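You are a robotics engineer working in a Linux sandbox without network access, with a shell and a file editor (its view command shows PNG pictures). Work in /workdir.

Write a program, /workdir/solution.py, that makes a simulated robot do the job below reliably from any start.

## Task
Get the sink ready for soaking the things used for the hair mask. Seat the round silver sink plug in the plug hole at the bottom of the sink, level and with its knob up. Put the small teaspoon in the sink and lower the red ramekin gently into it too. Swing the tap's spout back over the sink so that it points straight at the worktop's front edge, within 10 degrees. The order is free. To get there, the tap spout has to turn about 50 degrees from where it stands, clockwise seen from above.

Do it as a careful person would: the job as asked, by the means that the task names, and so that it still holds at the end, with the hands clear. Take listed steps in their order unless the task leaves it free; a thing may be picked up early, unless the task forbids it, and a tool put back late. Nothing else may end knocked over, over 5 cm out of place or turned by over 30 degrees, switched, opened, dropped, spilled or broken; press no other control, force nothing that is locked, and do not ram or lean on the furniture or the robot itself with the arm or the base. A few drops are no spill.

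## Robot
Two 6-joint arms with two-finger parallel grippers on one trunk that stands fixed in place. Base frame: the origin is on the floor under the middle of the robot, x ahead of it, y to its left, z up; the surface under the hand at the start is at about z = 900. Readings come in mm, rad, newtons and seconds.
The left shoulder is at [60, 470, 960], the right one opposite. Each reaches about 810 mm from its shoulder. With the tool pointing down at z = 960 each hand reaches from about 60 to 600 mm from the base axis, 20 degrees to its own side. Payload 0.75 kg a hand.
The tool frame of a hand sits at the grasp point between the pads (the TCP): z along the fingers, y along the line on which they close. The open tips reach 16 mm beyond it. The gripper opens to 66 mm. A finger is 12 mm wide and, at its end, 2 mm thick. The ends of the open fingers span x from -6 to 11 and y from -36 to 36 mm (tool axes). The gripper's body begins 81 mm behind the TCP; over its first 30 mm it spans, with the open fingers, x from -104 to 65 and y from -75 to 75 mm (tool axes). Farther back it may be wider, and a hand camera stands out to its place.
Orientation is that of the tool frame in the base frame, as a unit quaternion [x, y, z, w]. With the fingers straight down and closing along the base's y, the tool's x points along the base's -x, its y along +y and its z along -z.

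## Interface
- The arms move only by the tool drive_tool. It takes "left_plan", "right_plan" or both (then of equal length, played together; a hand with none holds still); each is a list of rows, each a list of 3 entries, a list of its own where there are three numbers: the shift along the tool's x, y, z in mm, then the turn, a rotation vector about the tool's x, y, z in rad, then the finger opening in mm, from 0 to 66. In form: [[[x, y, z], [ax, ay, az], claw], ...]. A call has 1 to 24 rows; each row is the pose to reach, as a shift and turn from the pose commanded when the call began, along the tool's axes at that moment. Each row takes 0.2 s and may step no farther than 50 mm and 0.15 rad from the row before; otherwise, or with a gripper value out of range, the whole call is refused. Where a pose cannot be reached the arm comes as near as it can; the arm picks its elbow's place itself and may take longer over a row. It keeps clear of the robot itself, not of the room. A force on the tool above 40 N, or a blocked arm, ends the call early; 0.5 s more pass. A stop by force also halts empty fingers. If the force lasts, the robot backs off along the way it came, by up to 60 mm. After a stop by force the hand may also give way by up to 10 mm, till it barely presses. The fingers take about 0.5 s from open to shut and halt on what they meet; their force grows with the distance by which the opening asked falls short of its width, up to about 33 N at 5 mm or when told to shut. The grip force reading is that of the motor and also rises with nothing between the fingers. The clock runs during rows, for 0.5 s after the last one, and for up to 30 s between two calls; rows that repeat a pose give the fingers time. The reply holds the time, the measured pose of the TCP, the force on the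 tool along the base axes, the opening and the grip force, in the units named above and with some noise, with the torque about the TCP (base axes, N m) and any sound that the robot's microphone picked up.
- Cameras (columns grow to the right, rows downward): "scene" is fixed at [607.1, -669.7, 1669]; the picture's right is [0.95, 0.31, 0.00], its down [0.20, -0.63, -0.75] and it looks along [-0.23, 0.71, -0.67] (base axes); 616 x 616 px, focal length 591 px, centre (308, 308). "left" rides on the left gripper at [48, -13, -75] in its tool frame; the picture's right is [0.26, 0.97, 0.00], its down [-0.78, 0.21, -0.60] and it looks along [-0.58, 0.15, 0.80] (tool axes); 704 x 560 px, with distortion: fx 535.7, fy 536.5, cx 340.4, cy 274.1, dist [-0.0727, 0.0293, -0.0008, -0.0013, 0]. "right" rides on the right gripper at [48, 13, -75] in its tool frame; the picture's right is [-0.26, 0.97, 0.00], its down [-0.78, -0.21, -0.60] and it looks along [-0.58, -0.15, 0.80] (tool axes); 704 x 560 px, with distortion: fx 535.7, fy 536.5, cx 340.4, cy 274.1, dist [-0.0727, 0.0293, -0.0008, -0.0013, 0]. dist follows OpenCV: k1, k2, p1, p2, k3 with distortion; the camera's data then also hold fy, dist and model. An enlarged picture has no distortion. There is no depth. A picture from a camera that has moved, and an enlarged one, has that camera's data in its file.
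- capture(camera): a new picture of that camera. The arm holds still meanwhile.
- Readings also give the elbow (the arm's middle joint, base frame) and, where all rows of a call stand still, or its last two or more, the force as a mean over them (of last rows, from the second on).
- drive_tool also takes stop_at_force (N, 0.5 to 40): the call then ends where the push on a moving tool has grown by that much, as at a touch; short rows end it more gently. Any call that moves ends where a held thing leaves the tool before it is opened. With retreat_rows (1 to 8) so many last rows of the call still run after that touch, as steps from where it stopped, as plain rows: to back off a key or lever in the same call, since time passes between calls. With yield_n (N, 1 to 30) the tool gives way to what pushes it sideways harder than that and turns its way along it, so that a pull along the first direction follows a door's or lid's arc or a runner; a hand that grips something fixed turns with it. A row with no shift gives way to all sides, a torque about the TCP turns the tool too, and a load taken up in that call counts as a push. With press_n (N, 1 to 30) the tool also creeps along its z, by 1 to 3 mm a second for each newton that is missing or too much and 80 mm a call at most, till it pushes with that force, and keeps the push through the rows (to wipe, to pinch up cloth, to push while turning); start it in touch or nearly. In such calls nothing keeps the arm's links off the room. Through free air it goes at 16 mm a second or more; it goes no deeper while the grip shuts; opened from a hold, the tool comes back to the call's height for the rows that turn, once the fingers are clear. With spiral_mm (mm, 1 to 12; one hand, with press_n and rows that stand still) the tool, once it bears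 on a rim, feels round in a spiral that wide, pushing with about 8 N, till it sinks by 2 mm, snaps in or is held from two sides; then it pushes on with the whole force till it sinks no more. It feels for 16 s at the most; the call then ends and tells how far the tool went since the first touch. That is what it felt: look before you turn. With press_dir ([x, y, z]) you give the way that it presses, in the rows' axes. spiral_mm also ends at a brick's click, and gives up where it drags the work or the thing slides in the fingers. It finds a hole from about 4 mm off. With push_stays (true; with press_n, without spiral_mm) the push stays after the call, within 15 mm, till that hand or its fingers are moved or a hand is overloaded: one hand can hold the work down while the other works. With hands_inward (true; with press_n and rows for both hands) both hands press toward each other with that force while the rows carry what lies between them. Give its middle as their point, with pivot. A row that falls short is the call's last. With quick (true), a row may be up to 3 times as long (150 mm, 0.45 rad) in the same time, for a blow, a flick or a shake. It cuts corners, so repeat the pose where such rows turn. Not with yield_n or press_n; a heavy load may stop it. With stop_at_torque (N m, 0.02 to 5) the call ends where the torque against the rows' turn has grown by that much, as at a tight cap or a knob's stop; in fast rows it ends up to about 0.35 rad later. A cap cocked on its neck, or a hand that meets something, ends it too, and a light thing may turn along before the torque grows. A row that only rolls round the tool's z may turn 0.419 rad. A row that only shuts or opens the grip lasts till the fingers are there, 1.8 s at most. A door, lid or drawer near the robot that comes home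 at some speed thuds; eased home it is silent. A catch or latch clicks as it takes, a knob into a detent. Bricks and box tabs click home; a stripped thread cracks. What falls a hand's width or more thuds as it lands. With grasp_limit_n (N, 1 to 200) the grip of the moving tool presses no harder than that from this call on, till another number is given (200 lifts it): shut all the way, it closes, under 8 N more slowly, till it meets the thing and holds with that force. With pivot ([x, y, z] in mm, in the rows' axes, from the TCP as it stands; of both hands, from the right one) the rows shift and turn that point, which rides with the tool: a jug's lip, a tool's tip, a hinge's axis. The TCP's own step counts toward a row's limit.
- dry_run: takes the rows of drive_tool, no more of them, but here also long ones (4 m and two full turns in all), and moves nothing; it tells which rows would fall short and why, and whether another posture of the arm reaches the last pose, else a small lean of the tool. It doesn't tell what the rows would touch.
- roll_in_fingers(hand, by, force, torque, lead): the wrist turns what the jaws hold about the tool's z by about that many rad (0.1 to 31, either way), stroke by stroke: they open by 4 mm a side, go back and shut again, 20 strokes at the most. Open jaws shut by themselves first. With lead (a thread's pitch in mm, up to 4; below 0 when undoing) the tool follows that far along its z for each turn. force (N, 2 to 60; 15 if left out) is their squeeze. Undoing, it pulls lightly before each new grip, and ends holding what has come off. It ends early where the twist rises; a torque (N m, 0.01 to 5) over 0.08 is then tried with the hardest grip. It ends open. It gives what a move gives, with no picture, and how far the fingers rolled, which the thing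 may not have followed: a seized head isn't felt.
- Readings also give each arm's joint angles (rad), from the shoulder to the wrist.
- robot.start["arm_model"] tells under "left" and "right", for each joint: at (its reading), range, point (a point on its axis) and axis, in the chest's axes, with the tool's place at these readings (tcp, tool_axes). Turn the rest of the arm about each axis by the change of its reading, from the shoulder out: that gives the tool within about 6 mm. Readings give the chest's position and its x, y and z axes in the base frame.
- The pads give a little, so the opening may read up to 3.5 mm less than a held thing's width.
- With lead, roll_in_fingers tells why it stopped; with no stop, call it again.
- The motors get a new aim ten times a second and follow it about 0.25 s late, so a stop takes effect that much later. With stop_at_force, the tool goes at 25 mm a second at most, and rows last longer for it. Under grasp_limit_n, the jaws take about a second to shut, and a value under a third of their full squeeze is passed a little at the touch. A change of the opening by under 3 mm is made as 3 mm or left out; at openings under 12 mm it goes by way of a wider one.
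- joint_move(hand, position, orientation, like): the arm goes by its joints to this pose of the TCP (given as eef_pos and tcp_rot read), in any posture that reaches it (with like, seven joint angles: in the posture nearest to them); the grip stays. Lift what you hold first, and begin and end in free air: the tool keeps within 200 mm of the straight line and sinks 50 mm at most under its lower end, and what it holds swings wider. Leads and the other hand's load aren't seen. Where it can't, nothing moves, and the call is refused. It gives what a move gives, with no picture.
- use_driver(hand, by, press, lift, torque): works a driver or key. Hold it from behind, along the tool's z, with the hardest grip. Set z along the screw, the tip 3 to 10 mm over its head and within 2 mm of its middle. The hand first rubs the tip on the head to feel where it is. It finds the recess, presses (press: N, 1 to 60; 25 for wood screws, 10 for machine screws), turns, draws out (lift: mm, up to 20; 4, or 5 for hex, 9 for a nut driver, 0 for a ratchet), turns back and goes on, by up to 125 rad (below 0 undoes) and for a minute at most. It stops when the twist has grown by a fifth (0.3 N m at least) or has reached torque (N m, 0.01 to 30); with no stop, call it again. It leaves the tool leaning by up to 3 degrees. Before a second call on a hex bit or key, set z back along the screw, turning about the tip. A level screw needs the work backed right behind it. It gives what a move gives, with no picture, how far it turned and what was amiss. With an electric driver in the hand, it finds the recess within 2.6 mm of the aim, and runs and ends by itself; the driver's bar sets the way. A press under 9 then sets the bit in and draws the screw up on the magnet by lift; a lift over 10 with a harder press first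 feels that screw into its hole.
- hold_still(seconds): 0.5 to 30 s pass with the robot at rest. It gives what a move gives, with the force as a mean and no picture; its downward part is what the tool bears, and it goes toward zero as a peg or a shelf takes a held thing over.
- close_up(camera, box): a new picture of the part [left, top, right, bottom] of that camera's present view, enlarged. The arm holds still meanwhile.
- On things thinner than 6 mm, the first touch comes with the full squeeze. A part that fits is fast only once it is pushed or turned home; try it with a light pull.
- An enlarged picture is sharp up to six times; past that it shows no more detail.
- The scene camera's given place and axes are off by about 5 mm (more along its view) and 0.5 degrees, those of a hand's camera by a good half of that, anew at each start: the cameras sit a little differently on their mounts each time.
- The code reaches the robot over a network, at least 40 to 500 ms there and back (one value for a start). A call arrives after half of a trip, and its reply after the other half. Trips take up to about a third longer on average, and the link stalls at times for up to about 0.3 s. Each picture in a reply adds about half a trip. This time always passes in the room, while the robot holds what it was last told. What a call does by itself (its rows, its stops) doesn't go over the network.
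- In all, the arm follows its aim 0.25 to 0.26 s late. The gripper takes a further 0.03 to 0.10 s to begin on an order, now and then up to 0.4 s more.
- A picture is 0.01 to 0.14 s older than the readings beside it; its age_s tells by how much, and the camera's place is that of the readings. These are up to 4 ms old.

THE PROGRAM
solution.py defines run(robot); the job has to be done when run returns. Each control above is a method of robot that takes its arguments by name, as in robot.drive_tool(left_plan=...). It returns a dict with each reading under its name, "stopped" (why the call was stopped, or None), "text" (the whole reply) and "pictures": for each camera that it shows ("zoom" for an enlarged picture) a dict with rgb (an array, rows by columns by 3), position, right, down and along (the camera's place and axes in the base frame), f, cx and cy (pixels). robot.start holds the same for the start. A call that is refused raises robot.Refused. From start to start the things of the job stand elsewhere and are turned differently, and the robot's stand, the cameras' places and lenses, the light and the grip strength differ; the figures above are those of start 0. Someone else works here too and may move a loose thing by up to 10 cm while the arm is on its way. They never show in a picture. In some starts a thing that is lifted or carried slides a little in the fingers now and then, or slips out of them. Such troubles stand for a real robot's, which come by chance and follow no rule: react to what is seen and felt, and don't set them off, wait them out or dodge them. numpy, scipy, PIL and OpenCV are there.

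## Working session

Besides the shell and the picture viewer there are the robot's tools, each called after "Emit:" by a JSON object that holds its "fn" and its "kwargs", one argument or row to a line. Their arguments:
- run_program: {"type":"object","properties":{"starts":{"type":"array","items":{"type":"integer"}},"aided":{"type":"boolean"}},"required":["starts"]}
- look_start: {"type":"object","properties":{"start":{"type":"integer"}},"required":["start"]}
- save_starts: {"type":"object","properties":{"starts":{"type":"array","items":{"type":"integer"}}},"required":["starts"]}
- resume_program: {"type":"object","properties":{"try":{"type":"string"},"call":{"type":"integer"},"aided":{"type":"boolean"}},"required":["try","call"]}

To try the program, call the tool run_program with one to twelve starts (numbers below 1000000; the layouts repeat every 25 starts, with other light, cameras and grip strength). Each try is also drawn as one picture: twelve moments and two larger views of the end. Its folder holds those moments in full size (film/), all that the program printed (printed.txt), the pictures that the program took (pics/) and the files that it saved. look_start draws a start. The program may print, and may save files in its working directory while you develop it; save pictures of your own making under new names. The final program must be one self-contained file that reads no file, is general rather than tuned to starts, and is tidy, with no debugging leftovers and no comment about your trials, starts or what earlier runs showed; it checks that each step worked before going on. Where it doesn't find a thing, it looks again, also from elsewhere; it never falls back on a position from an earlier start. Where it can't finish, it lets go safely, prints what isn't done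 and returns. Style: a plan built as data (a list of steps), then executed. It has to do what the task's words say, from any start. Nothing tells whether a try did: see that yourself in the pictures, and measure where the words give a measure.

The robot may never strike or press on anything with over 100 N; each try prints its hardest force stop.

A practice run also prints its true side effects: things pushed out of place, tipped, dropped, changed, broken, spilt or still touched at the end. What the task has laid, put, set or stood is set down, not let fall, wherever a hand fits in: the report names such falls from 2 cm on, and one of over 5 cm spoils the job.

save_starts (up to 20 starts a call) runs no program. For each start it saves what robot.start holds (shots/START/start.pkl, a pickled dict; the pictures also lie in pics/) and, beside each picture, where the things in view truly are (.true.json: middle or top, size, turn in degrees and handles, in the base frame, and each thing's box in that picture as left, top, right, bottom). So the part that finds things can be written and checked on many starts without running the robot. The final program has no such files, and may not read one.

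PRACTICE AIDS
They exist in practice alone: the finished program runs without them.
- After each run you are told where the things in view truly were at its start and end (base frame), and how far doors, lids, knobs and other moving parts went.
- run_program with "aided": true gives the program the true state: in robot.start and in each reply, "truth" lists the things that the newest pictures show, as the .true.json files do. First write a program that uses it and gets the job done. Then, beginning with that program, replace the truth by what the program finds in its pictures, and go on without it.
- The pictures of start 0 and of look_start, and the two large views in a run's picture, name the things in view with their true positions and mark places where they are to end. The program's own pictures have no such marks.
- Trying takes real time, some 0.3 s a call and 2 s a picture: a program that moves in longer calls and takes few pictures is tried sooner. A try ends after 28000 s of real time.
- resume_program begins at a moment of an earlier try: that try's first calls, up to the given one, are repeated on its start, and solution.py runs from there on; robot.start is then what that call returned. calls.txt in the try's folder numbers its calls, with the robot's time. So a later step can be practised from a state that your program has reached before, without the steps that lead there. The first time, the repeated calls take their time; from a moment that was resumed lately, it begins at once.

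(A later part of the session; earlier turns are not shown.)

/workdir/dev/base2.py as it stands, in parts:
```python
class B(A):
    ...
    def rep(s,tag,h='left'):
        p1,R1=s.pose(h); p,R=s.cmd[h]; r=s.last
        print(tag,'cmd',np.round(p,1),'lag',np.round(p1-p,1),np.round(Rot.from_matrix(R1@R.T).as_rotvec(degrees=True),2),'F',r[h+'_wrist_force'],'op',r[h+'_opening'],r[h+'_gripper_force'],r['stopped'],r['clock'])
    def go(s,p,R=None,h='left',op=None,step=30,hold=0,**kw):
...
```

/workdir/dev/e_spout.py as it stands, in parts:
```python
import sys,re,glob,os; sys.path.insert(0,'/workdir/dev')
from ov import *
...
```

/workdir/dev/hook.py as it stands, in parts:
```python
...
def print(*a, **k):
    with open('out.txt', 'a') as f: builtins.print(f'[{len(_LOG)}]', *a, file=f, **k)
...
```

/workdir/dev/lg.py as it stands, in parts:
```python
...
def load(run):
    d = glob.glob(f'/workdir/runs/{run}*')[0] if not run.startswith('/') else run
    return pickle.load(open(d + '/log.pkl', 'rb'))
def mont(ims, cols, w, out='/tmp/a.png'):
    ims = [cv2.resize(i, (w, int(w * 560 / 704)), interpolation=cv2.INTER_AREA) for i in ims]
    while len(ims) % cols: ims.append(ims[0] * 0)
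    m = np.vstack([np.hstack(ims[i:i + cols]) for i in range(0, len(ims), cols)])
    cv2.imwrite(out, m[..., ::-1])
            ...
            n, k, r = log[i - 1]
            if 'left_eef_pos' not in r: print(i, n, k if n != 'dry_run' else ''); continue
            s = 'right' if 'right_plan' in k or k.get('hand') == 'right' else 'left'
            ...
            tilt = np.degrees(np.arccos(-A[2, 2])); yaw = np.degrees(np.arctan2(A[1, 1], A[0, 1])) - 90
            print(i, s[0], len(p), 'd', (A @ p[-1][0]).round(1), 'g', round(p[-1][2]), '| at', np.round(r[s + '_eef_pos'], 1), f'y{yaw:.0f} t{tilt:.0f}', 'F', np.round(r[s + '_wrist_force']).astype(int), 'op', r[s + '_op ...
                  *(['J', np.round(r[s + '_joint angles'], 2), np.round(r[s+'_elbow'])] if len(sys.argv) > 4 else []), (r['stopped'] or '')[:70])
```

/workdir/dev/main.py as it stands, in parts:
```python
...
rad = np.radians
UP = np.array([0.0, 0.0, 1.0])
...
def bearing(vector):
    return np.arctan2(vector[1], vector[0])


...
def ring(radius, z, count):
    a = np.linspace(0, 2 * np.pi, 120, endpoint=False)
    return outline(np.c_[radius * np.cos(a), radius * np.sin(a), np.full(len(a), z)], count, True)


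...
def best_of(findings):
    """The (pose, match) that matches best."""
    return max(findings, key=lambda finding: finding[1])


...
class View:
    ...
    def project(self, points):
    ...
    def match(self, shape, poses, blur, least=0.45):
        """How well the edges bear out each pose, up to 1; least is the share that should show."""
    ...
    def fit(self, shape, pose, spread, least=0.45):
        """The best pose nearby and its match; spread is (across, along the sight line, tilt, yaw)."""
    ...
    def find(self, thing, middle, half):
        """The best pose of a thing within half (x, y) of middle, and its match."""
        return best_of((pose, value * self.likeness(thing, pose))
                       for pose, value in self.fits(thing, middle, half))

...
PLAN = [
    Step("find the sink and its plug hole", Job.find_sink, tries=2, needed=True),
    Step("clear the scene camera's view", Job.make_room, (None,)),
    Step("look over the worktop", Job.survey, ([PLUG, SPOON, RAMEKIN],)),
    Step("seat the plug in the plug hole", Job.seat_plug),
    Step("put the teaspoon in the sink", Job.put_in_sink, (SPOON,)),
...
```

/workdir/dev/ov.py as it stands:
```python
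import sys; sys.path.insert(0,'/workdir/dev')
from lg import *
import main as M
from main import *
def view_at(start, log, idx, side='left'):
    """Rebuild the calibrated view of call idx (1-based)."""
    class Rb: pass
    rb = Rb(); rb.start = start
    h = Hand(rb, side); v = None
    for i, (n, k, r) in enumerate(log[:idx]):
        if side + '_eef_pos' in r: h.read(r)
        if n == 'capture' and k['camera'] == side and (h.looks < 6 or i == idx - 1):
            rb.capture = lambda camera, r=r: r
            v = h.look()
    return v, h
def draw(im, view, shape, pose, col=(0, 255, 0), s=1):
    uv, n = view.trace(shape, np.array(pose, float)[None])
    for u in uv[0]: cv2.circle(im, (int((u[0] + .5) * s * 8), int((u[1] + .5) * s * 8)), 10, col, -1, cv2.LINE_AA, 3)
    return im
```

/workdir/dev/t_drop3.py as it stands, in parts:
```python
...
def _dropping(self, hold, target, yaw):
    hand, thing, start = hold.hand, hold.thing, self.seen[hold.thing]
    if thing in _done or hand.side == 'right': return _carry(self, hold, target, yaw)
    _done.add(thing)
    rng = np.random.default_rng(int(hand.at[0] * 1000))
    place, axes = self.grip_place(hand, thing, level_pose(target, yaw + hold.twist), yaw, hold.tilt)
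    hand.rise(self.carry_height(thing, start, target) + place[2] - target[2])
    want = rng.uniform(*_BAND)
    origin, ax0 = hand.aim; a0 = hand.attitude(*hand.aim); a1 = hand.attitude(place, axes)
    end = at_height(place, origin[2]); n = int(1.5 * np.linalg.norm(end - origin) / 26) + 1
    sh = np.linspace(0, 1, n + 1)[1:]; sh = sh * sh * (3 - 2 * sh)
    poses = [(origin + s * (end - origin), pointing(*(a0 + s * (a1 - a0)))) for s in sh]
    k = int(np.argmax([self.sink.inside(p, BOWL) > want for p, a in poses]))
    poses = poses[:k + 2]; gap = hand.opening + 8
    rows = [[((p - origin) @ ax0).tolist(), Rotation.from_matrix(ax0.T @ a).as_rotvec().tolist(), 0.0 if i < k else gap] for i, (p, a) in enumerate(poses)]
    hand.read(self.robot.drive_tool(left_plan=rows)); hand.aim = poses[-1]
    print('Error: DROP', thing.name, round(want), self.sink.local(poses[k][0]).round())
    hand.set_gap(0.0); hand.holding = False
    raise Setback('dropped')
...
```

```bash
cd /workdir; for r in runs/027_start{4,21}; do echo "== $r"; grep -v -E "touch|spot|hole \[|cpu" $r/out.txt | tail -n +4 | cut -c1-110 | head -48; done; for r in runs/027_start{1,2,6,9,14,16}; do echo "== $r"; grep -E "DROP|Setback|gripped tea" $r/out.txt | cut -c1-110; done
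```

```text
== runs/027_start4
[22] confirm plug [268.53 180.3  895.04   0.03   0.03  -0.  ] 0.86
[24] near plug [274.02 179.82 896.99   0.03   0.     0.  ]
[28] near plug [273.58 180.53 895.82   0.04  -0.01   0.  ]
[30] near plug [273.87 180.28 896.49   0.04  -0.    -0.  ]
[33] gripped plug left 19.1 turn -1 tilt 20
[62] seat plug [ 1.5 -3.   0. ] [574.19 228.11 727.89   0.02   0.03  -0.  ]
[62] Done: seat the plug in the plug hole
[65] confirm teaspoon [258.04 409.01 898.67   0.01   0.02   1.8 ] 0.90
[68] near teaspoon [265.24 379.01 901.26   0.     0.     1.73]
[71] near teaspoon [265.58 363.59 900.75   0.     0.     1.82]
[73] near teaspoon [267.04 363.22 898.21   0.     0.     1.83]
[89] gripped teaspoon left 5.1 turn -47 tilt 0
[92] Error: DROP teaspoon 1 [-187.  112.  231.]
[93] Setback while trying to put the teaspoon in the sink: dropped
[105] survey [('teaspoon', array([522.3, -44.5,  -0.1]))]
[107] confirm teaspoon [468.14 -65.18 897.94  -0.38  -0.05   3.15] 0.53
[109] confirm teaspoon [440.96 -65.6  898.96  -0.42  -0.07   3.2 ] 0.56
[112] scan teaspoon [408.78 315.21 728.39   0.14   0.33   4.34] 0.88
[114] confirm teaspoon [413.94 319.13 729.7    0.1    0.33   4.33] 0.89
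[114] Done: put the teaspoon in the sink
[118] seat plug [ 1.5 -3.   0. ] [573.7  228.38 728.21   0.02   0.03  -0.  ]
[118] Done: see that the plug is still seated
[120] Done: take the hands clear
== runs/027_start21
[22] confirm plug [280.91 183.24 896.14   0.04  -0.    -0.  ] 0.86
[24] near plug [275.14 176.73 896.91   0.03  -0.01   0.  ]
[26] near plug [275.68 176.69 897.24   0.03  -0.01   0.  ]
[28] near plug [274.87 175.9  897.58   0.03  -0.01  -0.  ]
[30] gripped plug left 19.0 turn 1 tilt 20
[33] Setback while trying to seat the plug in the plug hole: it slipped out of the fingers
[45] survey []
[47] scan plug [409.4  218.79 756.37   0.     0.04  -0.  ] 0.30
[49] scan plug [405.67 205.21 691.69  -0.01   0.06  -0.  ] 0.36
[51] scan plug [425.15 209.48 689.27  -0.02  -0.01  -0.  ] 0.40
[53] scan plug [757.65 151.68 700.95  -0.01   0.03   0.  ] 0.21
[55] scan plug [409.64 469.23 758.84   0.01  -0.    -0.  ] 0.11
[57] scan plug [202.75 393.39 885.21   0.01   0.01  -0.  ] 0.00
[60] scan plug [701.26  98.73 704.17   0.06   0.05  -0.  ] 0.21
[63] scan plug [373.37  43.89 869.93   0.03  -0.01   0.  ] 0.11
[65] scan plug [676.73 472.92 728.9   -0.01  -0.     0.  ] 0.24
[67] scan plug [432.72 355.33 872.5    0.08   0.11  -0.  ] 0.54
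[69] confirm plug [468.65 332.51 878.04   0.01  -0.05   0.  ] 0.38
[71] scan plug [ 553.65 -184.93  877.71   -0.01   -0.01    0.  ] 0.14
[73] scan plug [306.28 -42.57 878.04   0.06   0.01   0.  ] 0.29
[76] scan plug [ 523.79 -167.89  897.95   -0.01   -0.01   -0.  ] 0.12
[78] scan plug [ 197.14 -227.12  870.16    0.01    0.      0.  ] 0.00
[78] Setback while trying to seat the plug in the plug hole: the plug was not found
[89] survey []
[91] scan plug [407.78 361.   901.12   0.09   0.11  -0.  ] 0.44
[93] scan plug [205.65 395.87 886.23  -0.04   0.03   0.  ] 0.00
[95] scan plug [376.26  45.93 870.94   0.    -0.     0.  ] 0.12
[97] scan plug [306.24 -44.56 875.31   0.06   0.01   0.  ] 0.31
[100] scan plug [ 198.22 -231.42  869.91    0.03    0.03   -0.  ] 0.00
[103] scan plug [ 552.95 -184.78  877.5    -0.02    0.      0.  ] 0.14
[106] scan plug [ 524.52 -168.22  897.86   -0.02   -0.     -0.  ] 0.12
[109] scan plug [410.41 215.71 756.71  -0.    -0.     0.  ] 0.36
[111] scan plug [411.31 203.92 729.69  -0.02   0.02  -0.  ] 0.24
[113] scan plug [409.82 469.75 758.02  -0.    -0.01  -0.  ] 0.11
[116] scan plug [701.73  98.85 704.57   0.05   0.04  -0.  ] 0.18
[119] scan plug [757.62 151.35 703.03  -0.01   0.01  -0.  ] 0.21
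[121] scan plug [658.52 465.29 753.7    0.01   0.02   0.  ] 0.23
[121] Setback while trying to seat the plug in the plug hole: the plug was not found
[132] survey []
[134] scan plug [419.27 358.38 887.85   0.07   0.11  -0.  ] 0.51
[136] confirm plug [461.01 333.67 878.64   0.    -0.08   0.  ] 0.38
[138] scan plug [256.81 404.03 914.46   0.02  -0.     0.  ] 0.13
[140] scan plug [375.95  46.43 871.21  -0.01  -0.01   0.  ] 0.11
[142] scan plug [308.83 -44.31 874.15   0.06   0.01  -0.  ] 0.28
[145] scan plug [ 196.39 -237.71  885.91    0.01   -0.01   -0.  ] 0.00
[148] scan plug [ 553.53 -184.98  877.58   -0.01   -0.      0.  ] 0.14
[151] scan plug [ 523.01 -168.36  897.79   -0.01   -0.02   -0.  ] 0.12
[154] scan plug [426.74 209.85 691.47   0.01   0.    -0.  ] 0.37
== runs/027_start1
[82] gripped teaspoon left 4.9 turn 86 tilt 0
[85] Error: DROP teaspoon -21 [-223.  152.  227.]
[86] Setback while trying to put the teaspoon in the sink: dropped
[117] gripped teaspoon left 4.8 turn 79 tilt 0
== runs/027_start2
[89] gripped teaspoon left 5.5 turn -89 tilt 0
[91] Setback while trying to put the teaspoon in the sink: row 4 steps farther than a row can; nothing moved
[155] gripped teaspoon left 5.0 turn -89 tilt 0
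== runs/027_start6
[87] gripped teaspoon left 5.2 turn -50 tilt 0
[89] Setback while trying to put the teaspoon in the sink: row 5 steps farther than a row can; nothing moved
[158] gripped teaspoon left 5.2 turn -51 tilt 0
== runs/027_start9
[90] gripped teaspoon left 5.2 turn -20 tilt 0
[91] Setback while trying to put the teaspoon in the sink: it slipped out of the fingers
[130] gripped teaspoon left 5.1 turn -20 tilt 0
== runs/027_start14
[79] gripped teaspoon left 5.2 turn -69 tilt 0
[81] Setback while trying to put the teaspoon in the sink: row 4 steps farther than a row can; nothing moved
[147] gripped teaspoon left 5.2 turn -70 tilt 0
== runs/027_start16
[84] gripped teaspoon left 5.0 turn 86 tilt 0
[87] Error: DROP teaspoon 3 [-198.   48.  229.]
[88] Setback while trying to put the teaspoon in the sink: dropped
[136] gripped teaspoon left 5.0 turn -99 tilt 0
```

View /workdir/runs/027_start21/film.png

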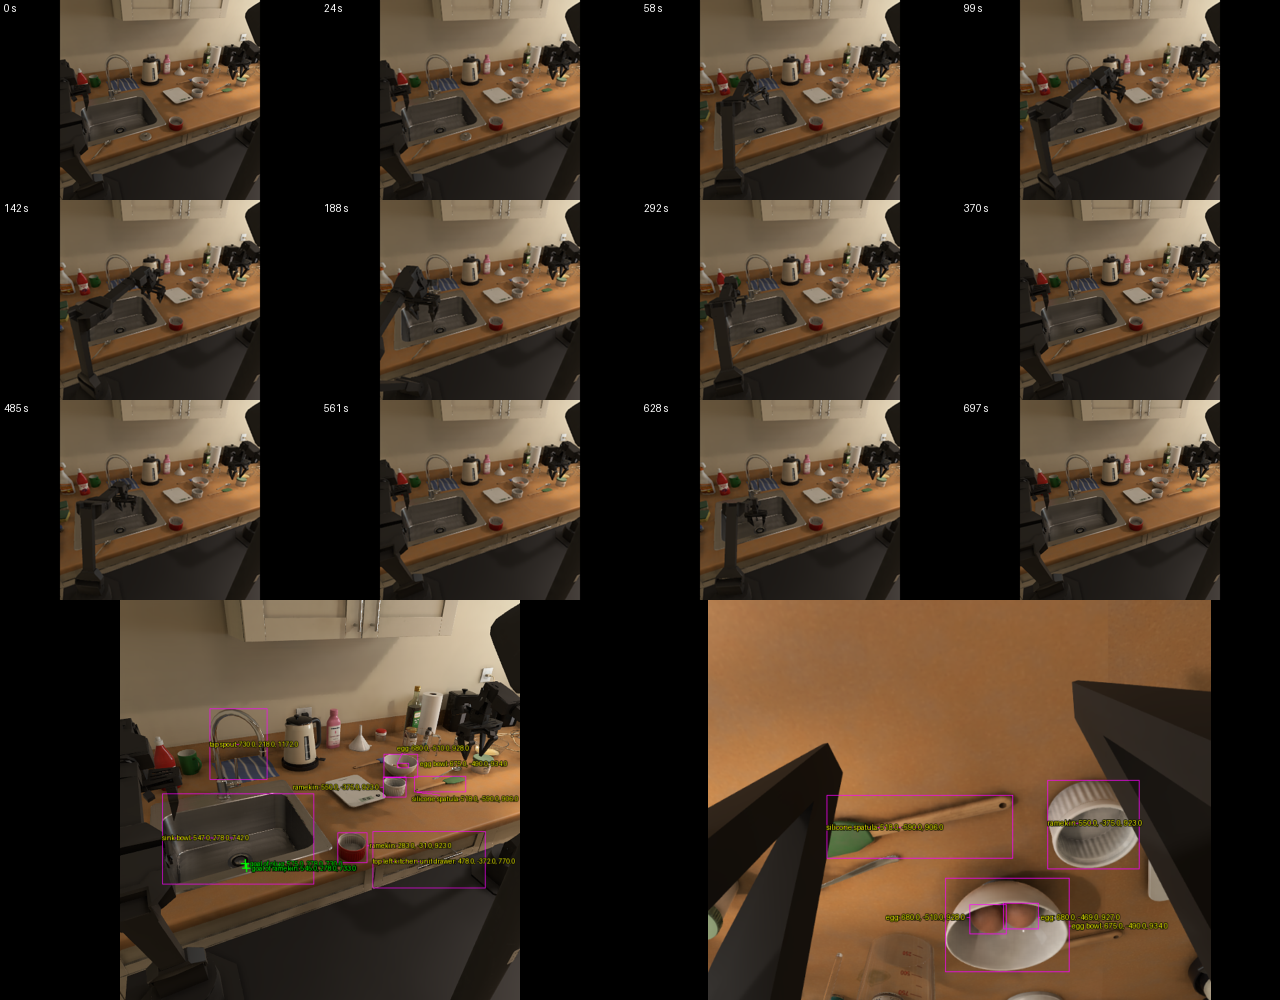

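```bash
cd /workdir && python3 dev/lg.py 027_start21 29 35 | cut -c1-200; python3 dev/lg.py 027_start21 pics 3 560 47 49 51 67 69 111
```

```text
29 l 1 d [ 1.9 -2.  -6.4] g 66 | at [272.9 177.7 928.6] y-52 t20 F [ 1 -2  8] op 66.0 
30 l 3 d [0. 0. 0.] g 0 | at [272.9 178.6 927.4] y-53 t20 F [-2  1  7] op 19.0 
31 l 5 d [ 0.5 -1.3 37.4] g 0 | at [271.1 181.7 950. ] y-53 t18 F [  0   0 -12] op 19.0 
32 l 2 d [ 0.2 -0.5 14.9] g 0 | at [271.7 180.7 964.5] y-52 t18 F [  0   0 -11] op 19.0 
33 l 19 d [242.2 199.8   0.8] g 0 | at [465.4 244.8 975.7] y-31 t19 F [-3  2 -2] op 0.0 stopped in row 12 (left hand): the held thing left the tool; the comma
34 l 3 d [0. 0. 0.] g 20 | at [465.3 245.1 975.7] y-31 t19 F [-5  3 -3] op 20.0 
35 l 6 d [-13.1   7.7  47.6] g 20 | at [ 450.1  251.5 1009.7] y-32 t18 F [ -1   0 -11] op 20.0 
```

View /tmp/a.png

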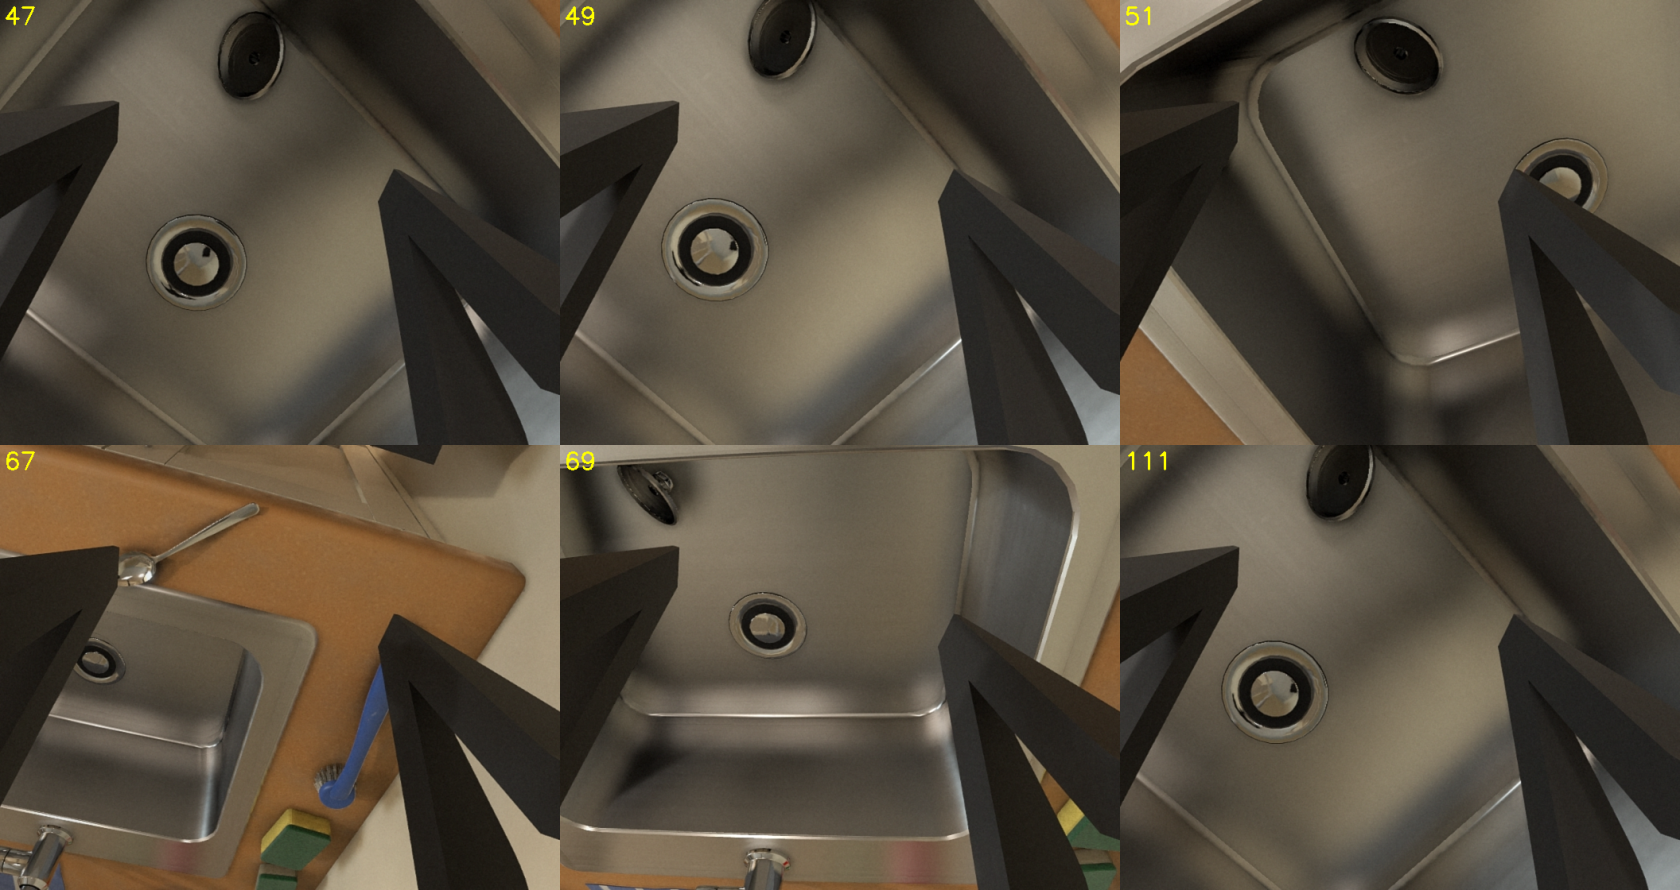

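```bash
cd /workdir; cat > /tmp/sl.py <<'EOF'
import sys,glob,os,re; sys.path.insert(0,'/workdir/dev')
from lg import *
n=0
for r in sorted(glob.glob('/workdir/runs/0*')):
    if int(os.path.basename(r)[:3])<12 or not os.path.exists(r+'/log.pkl'): continue
    start,log=load(r); n+=1
    for i,(nm,k,rep) in enumerate(log):
        if rep.get('stopped') and 'left the tool' in rep['stopped']:
            side='left' if 'left_plan' in k else 'right'; rows=k[side+'_plan']
            prev=[x[2] for x in log[:i] if side+'_opening' in x[2]][-1]
            print(os.path.basename(r),i+1,side,'op before',prev[side+'_opening'],'grip',prev[side+'_gripper_force'],'rows',len(rows),rep['stopped'][11:17],'move',np.round(rows[-1][0]),'at',np.round(rep[side+'_eef_pos']),rep['text'][rep['text'].find('sound'):][:60] if 'sound' in rep['text'] else '')
print(n)
EOF
python3 /tmp/sl.py
```

```text
018_start13 85 left op before 5.3 grip 32.8 rows 16 row 11 move [-157.  175.    1.] at [436. 347. 958.] 
018_start20 168 left op before 5.3 grip 32.9 rows 17 row 11 move [-56. 273.   7.] at [434. 142. 962.] 
019_start13 86 left op before 6.6 grip 0.2 rows 16 row 1  move [-158.  175.    0.] at [280. 397. 953.] 
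021_start12 266 left op before 14.4 grip 25.1 rows 1 row 1  move [  2. -12.  -1.] at [ 569.  321. 1132.] 
021_start4 245 left op before 18.7 grip 29.8 rows 4 row 1  move [  6.  16. -11.] at [ 581.  207. 1131.] 
024_start40 82 left op before 6.5 grip 0.1 rows 2 row 1  move [  0.   0. -12.] at [273. 228. 942.] 
024_start43 77 left op before 4.7 grip 28.6 rows 4 row 4  move [ -0.   0. -35.] at [282. 420. 948.] 
025_start41 35 left op before 19.3 grip 25.8 rows 20 row 8  move [-38. 330.  14.] at [370. 192. 979.] 
025_start41 398 left op before 19.1 grip 25.6 rows 15 row 11 move [-73. 244.  27.] at [526. 263. 980.] 
025_start49 36 left op before 19.6 grip 27.2 rows 20 row 7  move [-32. 338.  12.] at [343. 167. 979.] 
025_start49 113 left op before 4.9 grip 27.1 rows 21 row 6  move [ 94. 203.  -1.] at [319. 291. 960.] 
026_start49 72 left op before 19.7 grip 26.7 rows 16 row 10 move [ 67. 112. -24.] at [526. 256. 809.] 
026_start49 100 left op before 19.6 grip 26.9 rows 5 row 5  move [-45.  65.  16.] at [567. 280. 809.] 
027_start21 33 left op before 19.0 grip 33.0 rows 19 row 12 move [-96. 297.  35.] at [465. 245. 976.] 
027_start9 91 left op before 5.2 grip 33.2 rows 4 row 4  move [ -0.   0. -35.] at [262. 284. 942.] 
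89
```

```bash
cd /workdir && cp dev/main.py dev/main_v27.py
cat > /tmp/w1.py <<'EOF'
import sys; sys.path.insert(0,'/workdir/dev')
from ov import *
start,log=load('027_start21')
ims=[]
for i in (47,51,69):
    v,h=view_at(start,log,i); best=[]
    rng=np.random.default_rng(1)
    P=np.array([np.r_[x,y,755,2.43*np.cos(a),2.43*np.sin(a),0] for x in range(385,440,3) for y in range(180,240,3) for a in rad(np.arange(0,360,15))])
    sh=np.vstack([ring(34,3,60),ring(29,0,50)])
    val=v.match(sh,P,5)
    f=best_of(v.fit(sh,P[k],(2,6,.06,0)) for k in np.argsort(-val)[:30:3])
    p=f[0]; n=-Rotation.from_rotvec(p[3:]*[1,1,0]).apply(UP)
    print(i,p.round(2),round(f[1],2),'tilt',np.degrees(np.arccos(n[2])).round(1),'raised az',np.degrees(bearing(-n)).round())
    for z in (0,3): print(' z',z,[ (r,round(float(v.match(ring(r,z,60),p[None],1.2)[0]),2)) for r in (3,4,5,6,24,25,26,27,28,29,30,31,32,33,34,35)])
    s=4; uv=v.project(p[:3]); im=cv2.resize(v.rgb,None,fx=s,fy=s,interpolation=cv2.INTER_CUBIC); im=(255*(im/255)**.6).astype(np.uint8); raw=im.copy(); draw(im,v,sh,p,s=s)
    for m in (raw,im):
        m=cv2.copyMakeBorder(m,600,600,600,600,0); x,y=(uv*s+600).astype(int); ims.append(np.ascontiguousarray(m[y-280:y+280,x-352:x+352]))
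mont(ims[::2]+ims[1::2],3,460)
EOF
python3 /tmp/w1.py
```

```text
47 [416.69 209.31 767.86  -2.05  -1.28   0.  ] 0.78 tilt 41.5 raised az 122.0
 z 0 [(3, 0.19), (4, 0.09), (5, -0.03), (6, -0.1), (24, 0.07), (25, 0.19), (26, 0.29), (27, 0.25), (28, 0.34), (29, 0.55), (30, 0.55), (31, 0.48), (32, 0.53), (33, 0.61), (34, 0.57), (35, 0.4)]
 z 3 [(3, -0.05), (4, -0.1), (5, -0.1), (6, -0.03), (24, 0.13), (25, 0.14), (26, 0.17), (27, 0.3), (28, 0.42), (29, 0.39), (30, 0.5), (31, 0.64), (32, 0.62), (33, 0.6), (34, 0.62), (35, 0.48)]
51 [417.72 211.83 763.74   2.1    1.2    0.  ] 0.8 tilt 41.6 raised az -60.0
 z 0 [(3, 0.2), (4, 0.16), (5, 0.24), (6, 0.23), (24, 0.23), (25, 0.35), (26, 0.37), (27, 0.34), (28, 0.51), (29, 0.72), (30, 0.56), (31, 0.42), (32, 0.41), (33, 0.44), (34, 0.39), (35, 0.3)]
 z 3 [(3, -0.05), (4, 0.0), (5, 0.04), (6, 0.05), (24, 0.11), (25, 0.17), (26, 0.27), (27, 0.43), (28, 0.55), (29, 0.48), (30, 0.41), (31, 0.46), (32, 0.48), (33, 0.45), (34, 0.5), (35, 0.48)]
69 [415.09 213.24 756.56  -1.87  -1.53   0.  ] 0.72 tilt 41.5 raised az 129.0
 z 0 [(3, 0.07), (4, 0.08), (5, 0.09), (6, 0.08), (24, 0.21), (25, 0.29), (26, 0.39), (27, 0.5), (28, 0.59), (29, 0.62), (30, 0.55), (31, 0.44), (32, 0.35), (33, 0.3), (34, 0.29), (35, 0.26)]
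 z 3 [(3, 0.05), (4, 0.06), (5, 0.1), (6, 0.16), (24, 0.34), (25, 0.34), (26, 0.34), (27, 0.32), (28, 0.29), (29, 0.28), (30, 0.29), (31, 0.34), (32, 0.43), (33, 0.51), (34, 0.58), (35, 0.57)]
```

View /tmp/a.png

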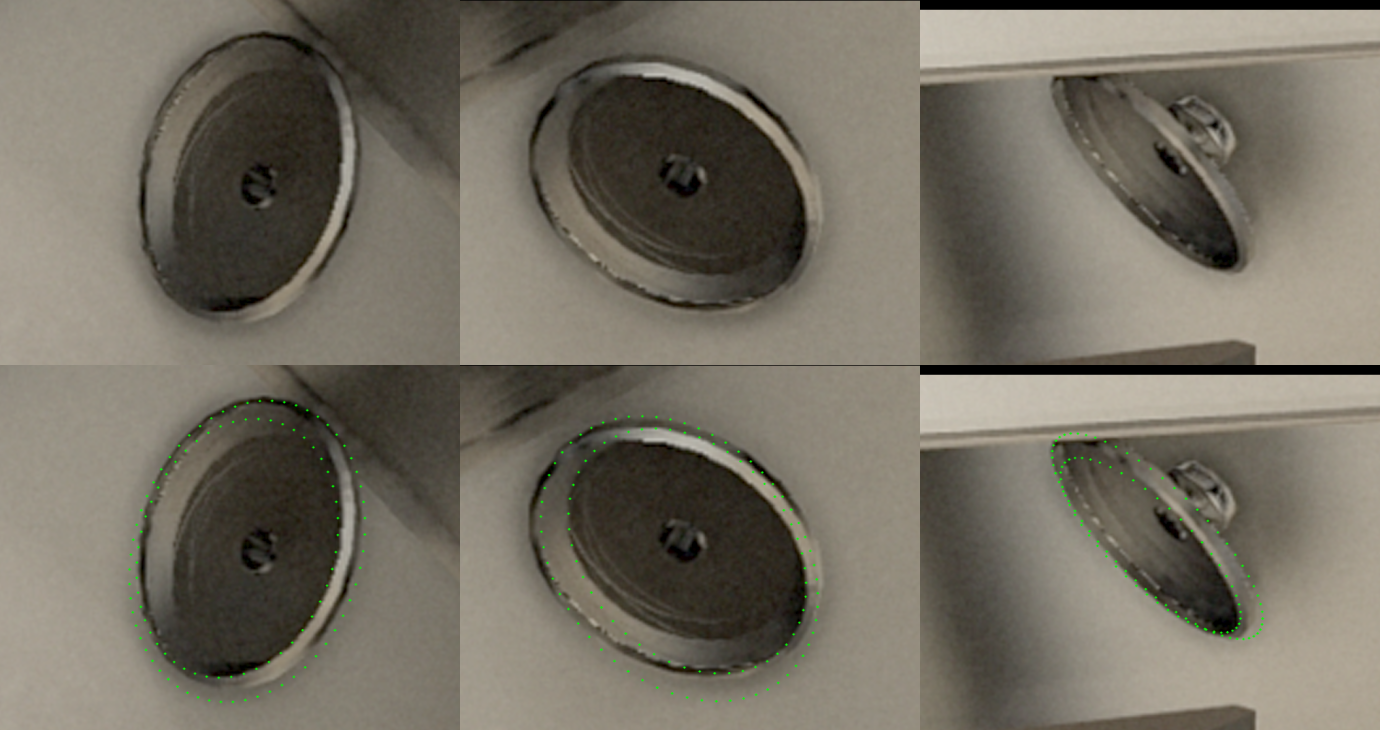

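```bash
cd /workdir && wc -l dev/main.py && diff dev/main.py dev/main_v27.py && echo same && cat dev/mk.sh
```

```text
1118 dev/main.py
same
#!/bin/sh
cd /workdir && cat dev/main.py dev/hook.py > solution.py && python3 -c "import ast;ast.parse(open('solution.py').read())" && echo ok
```

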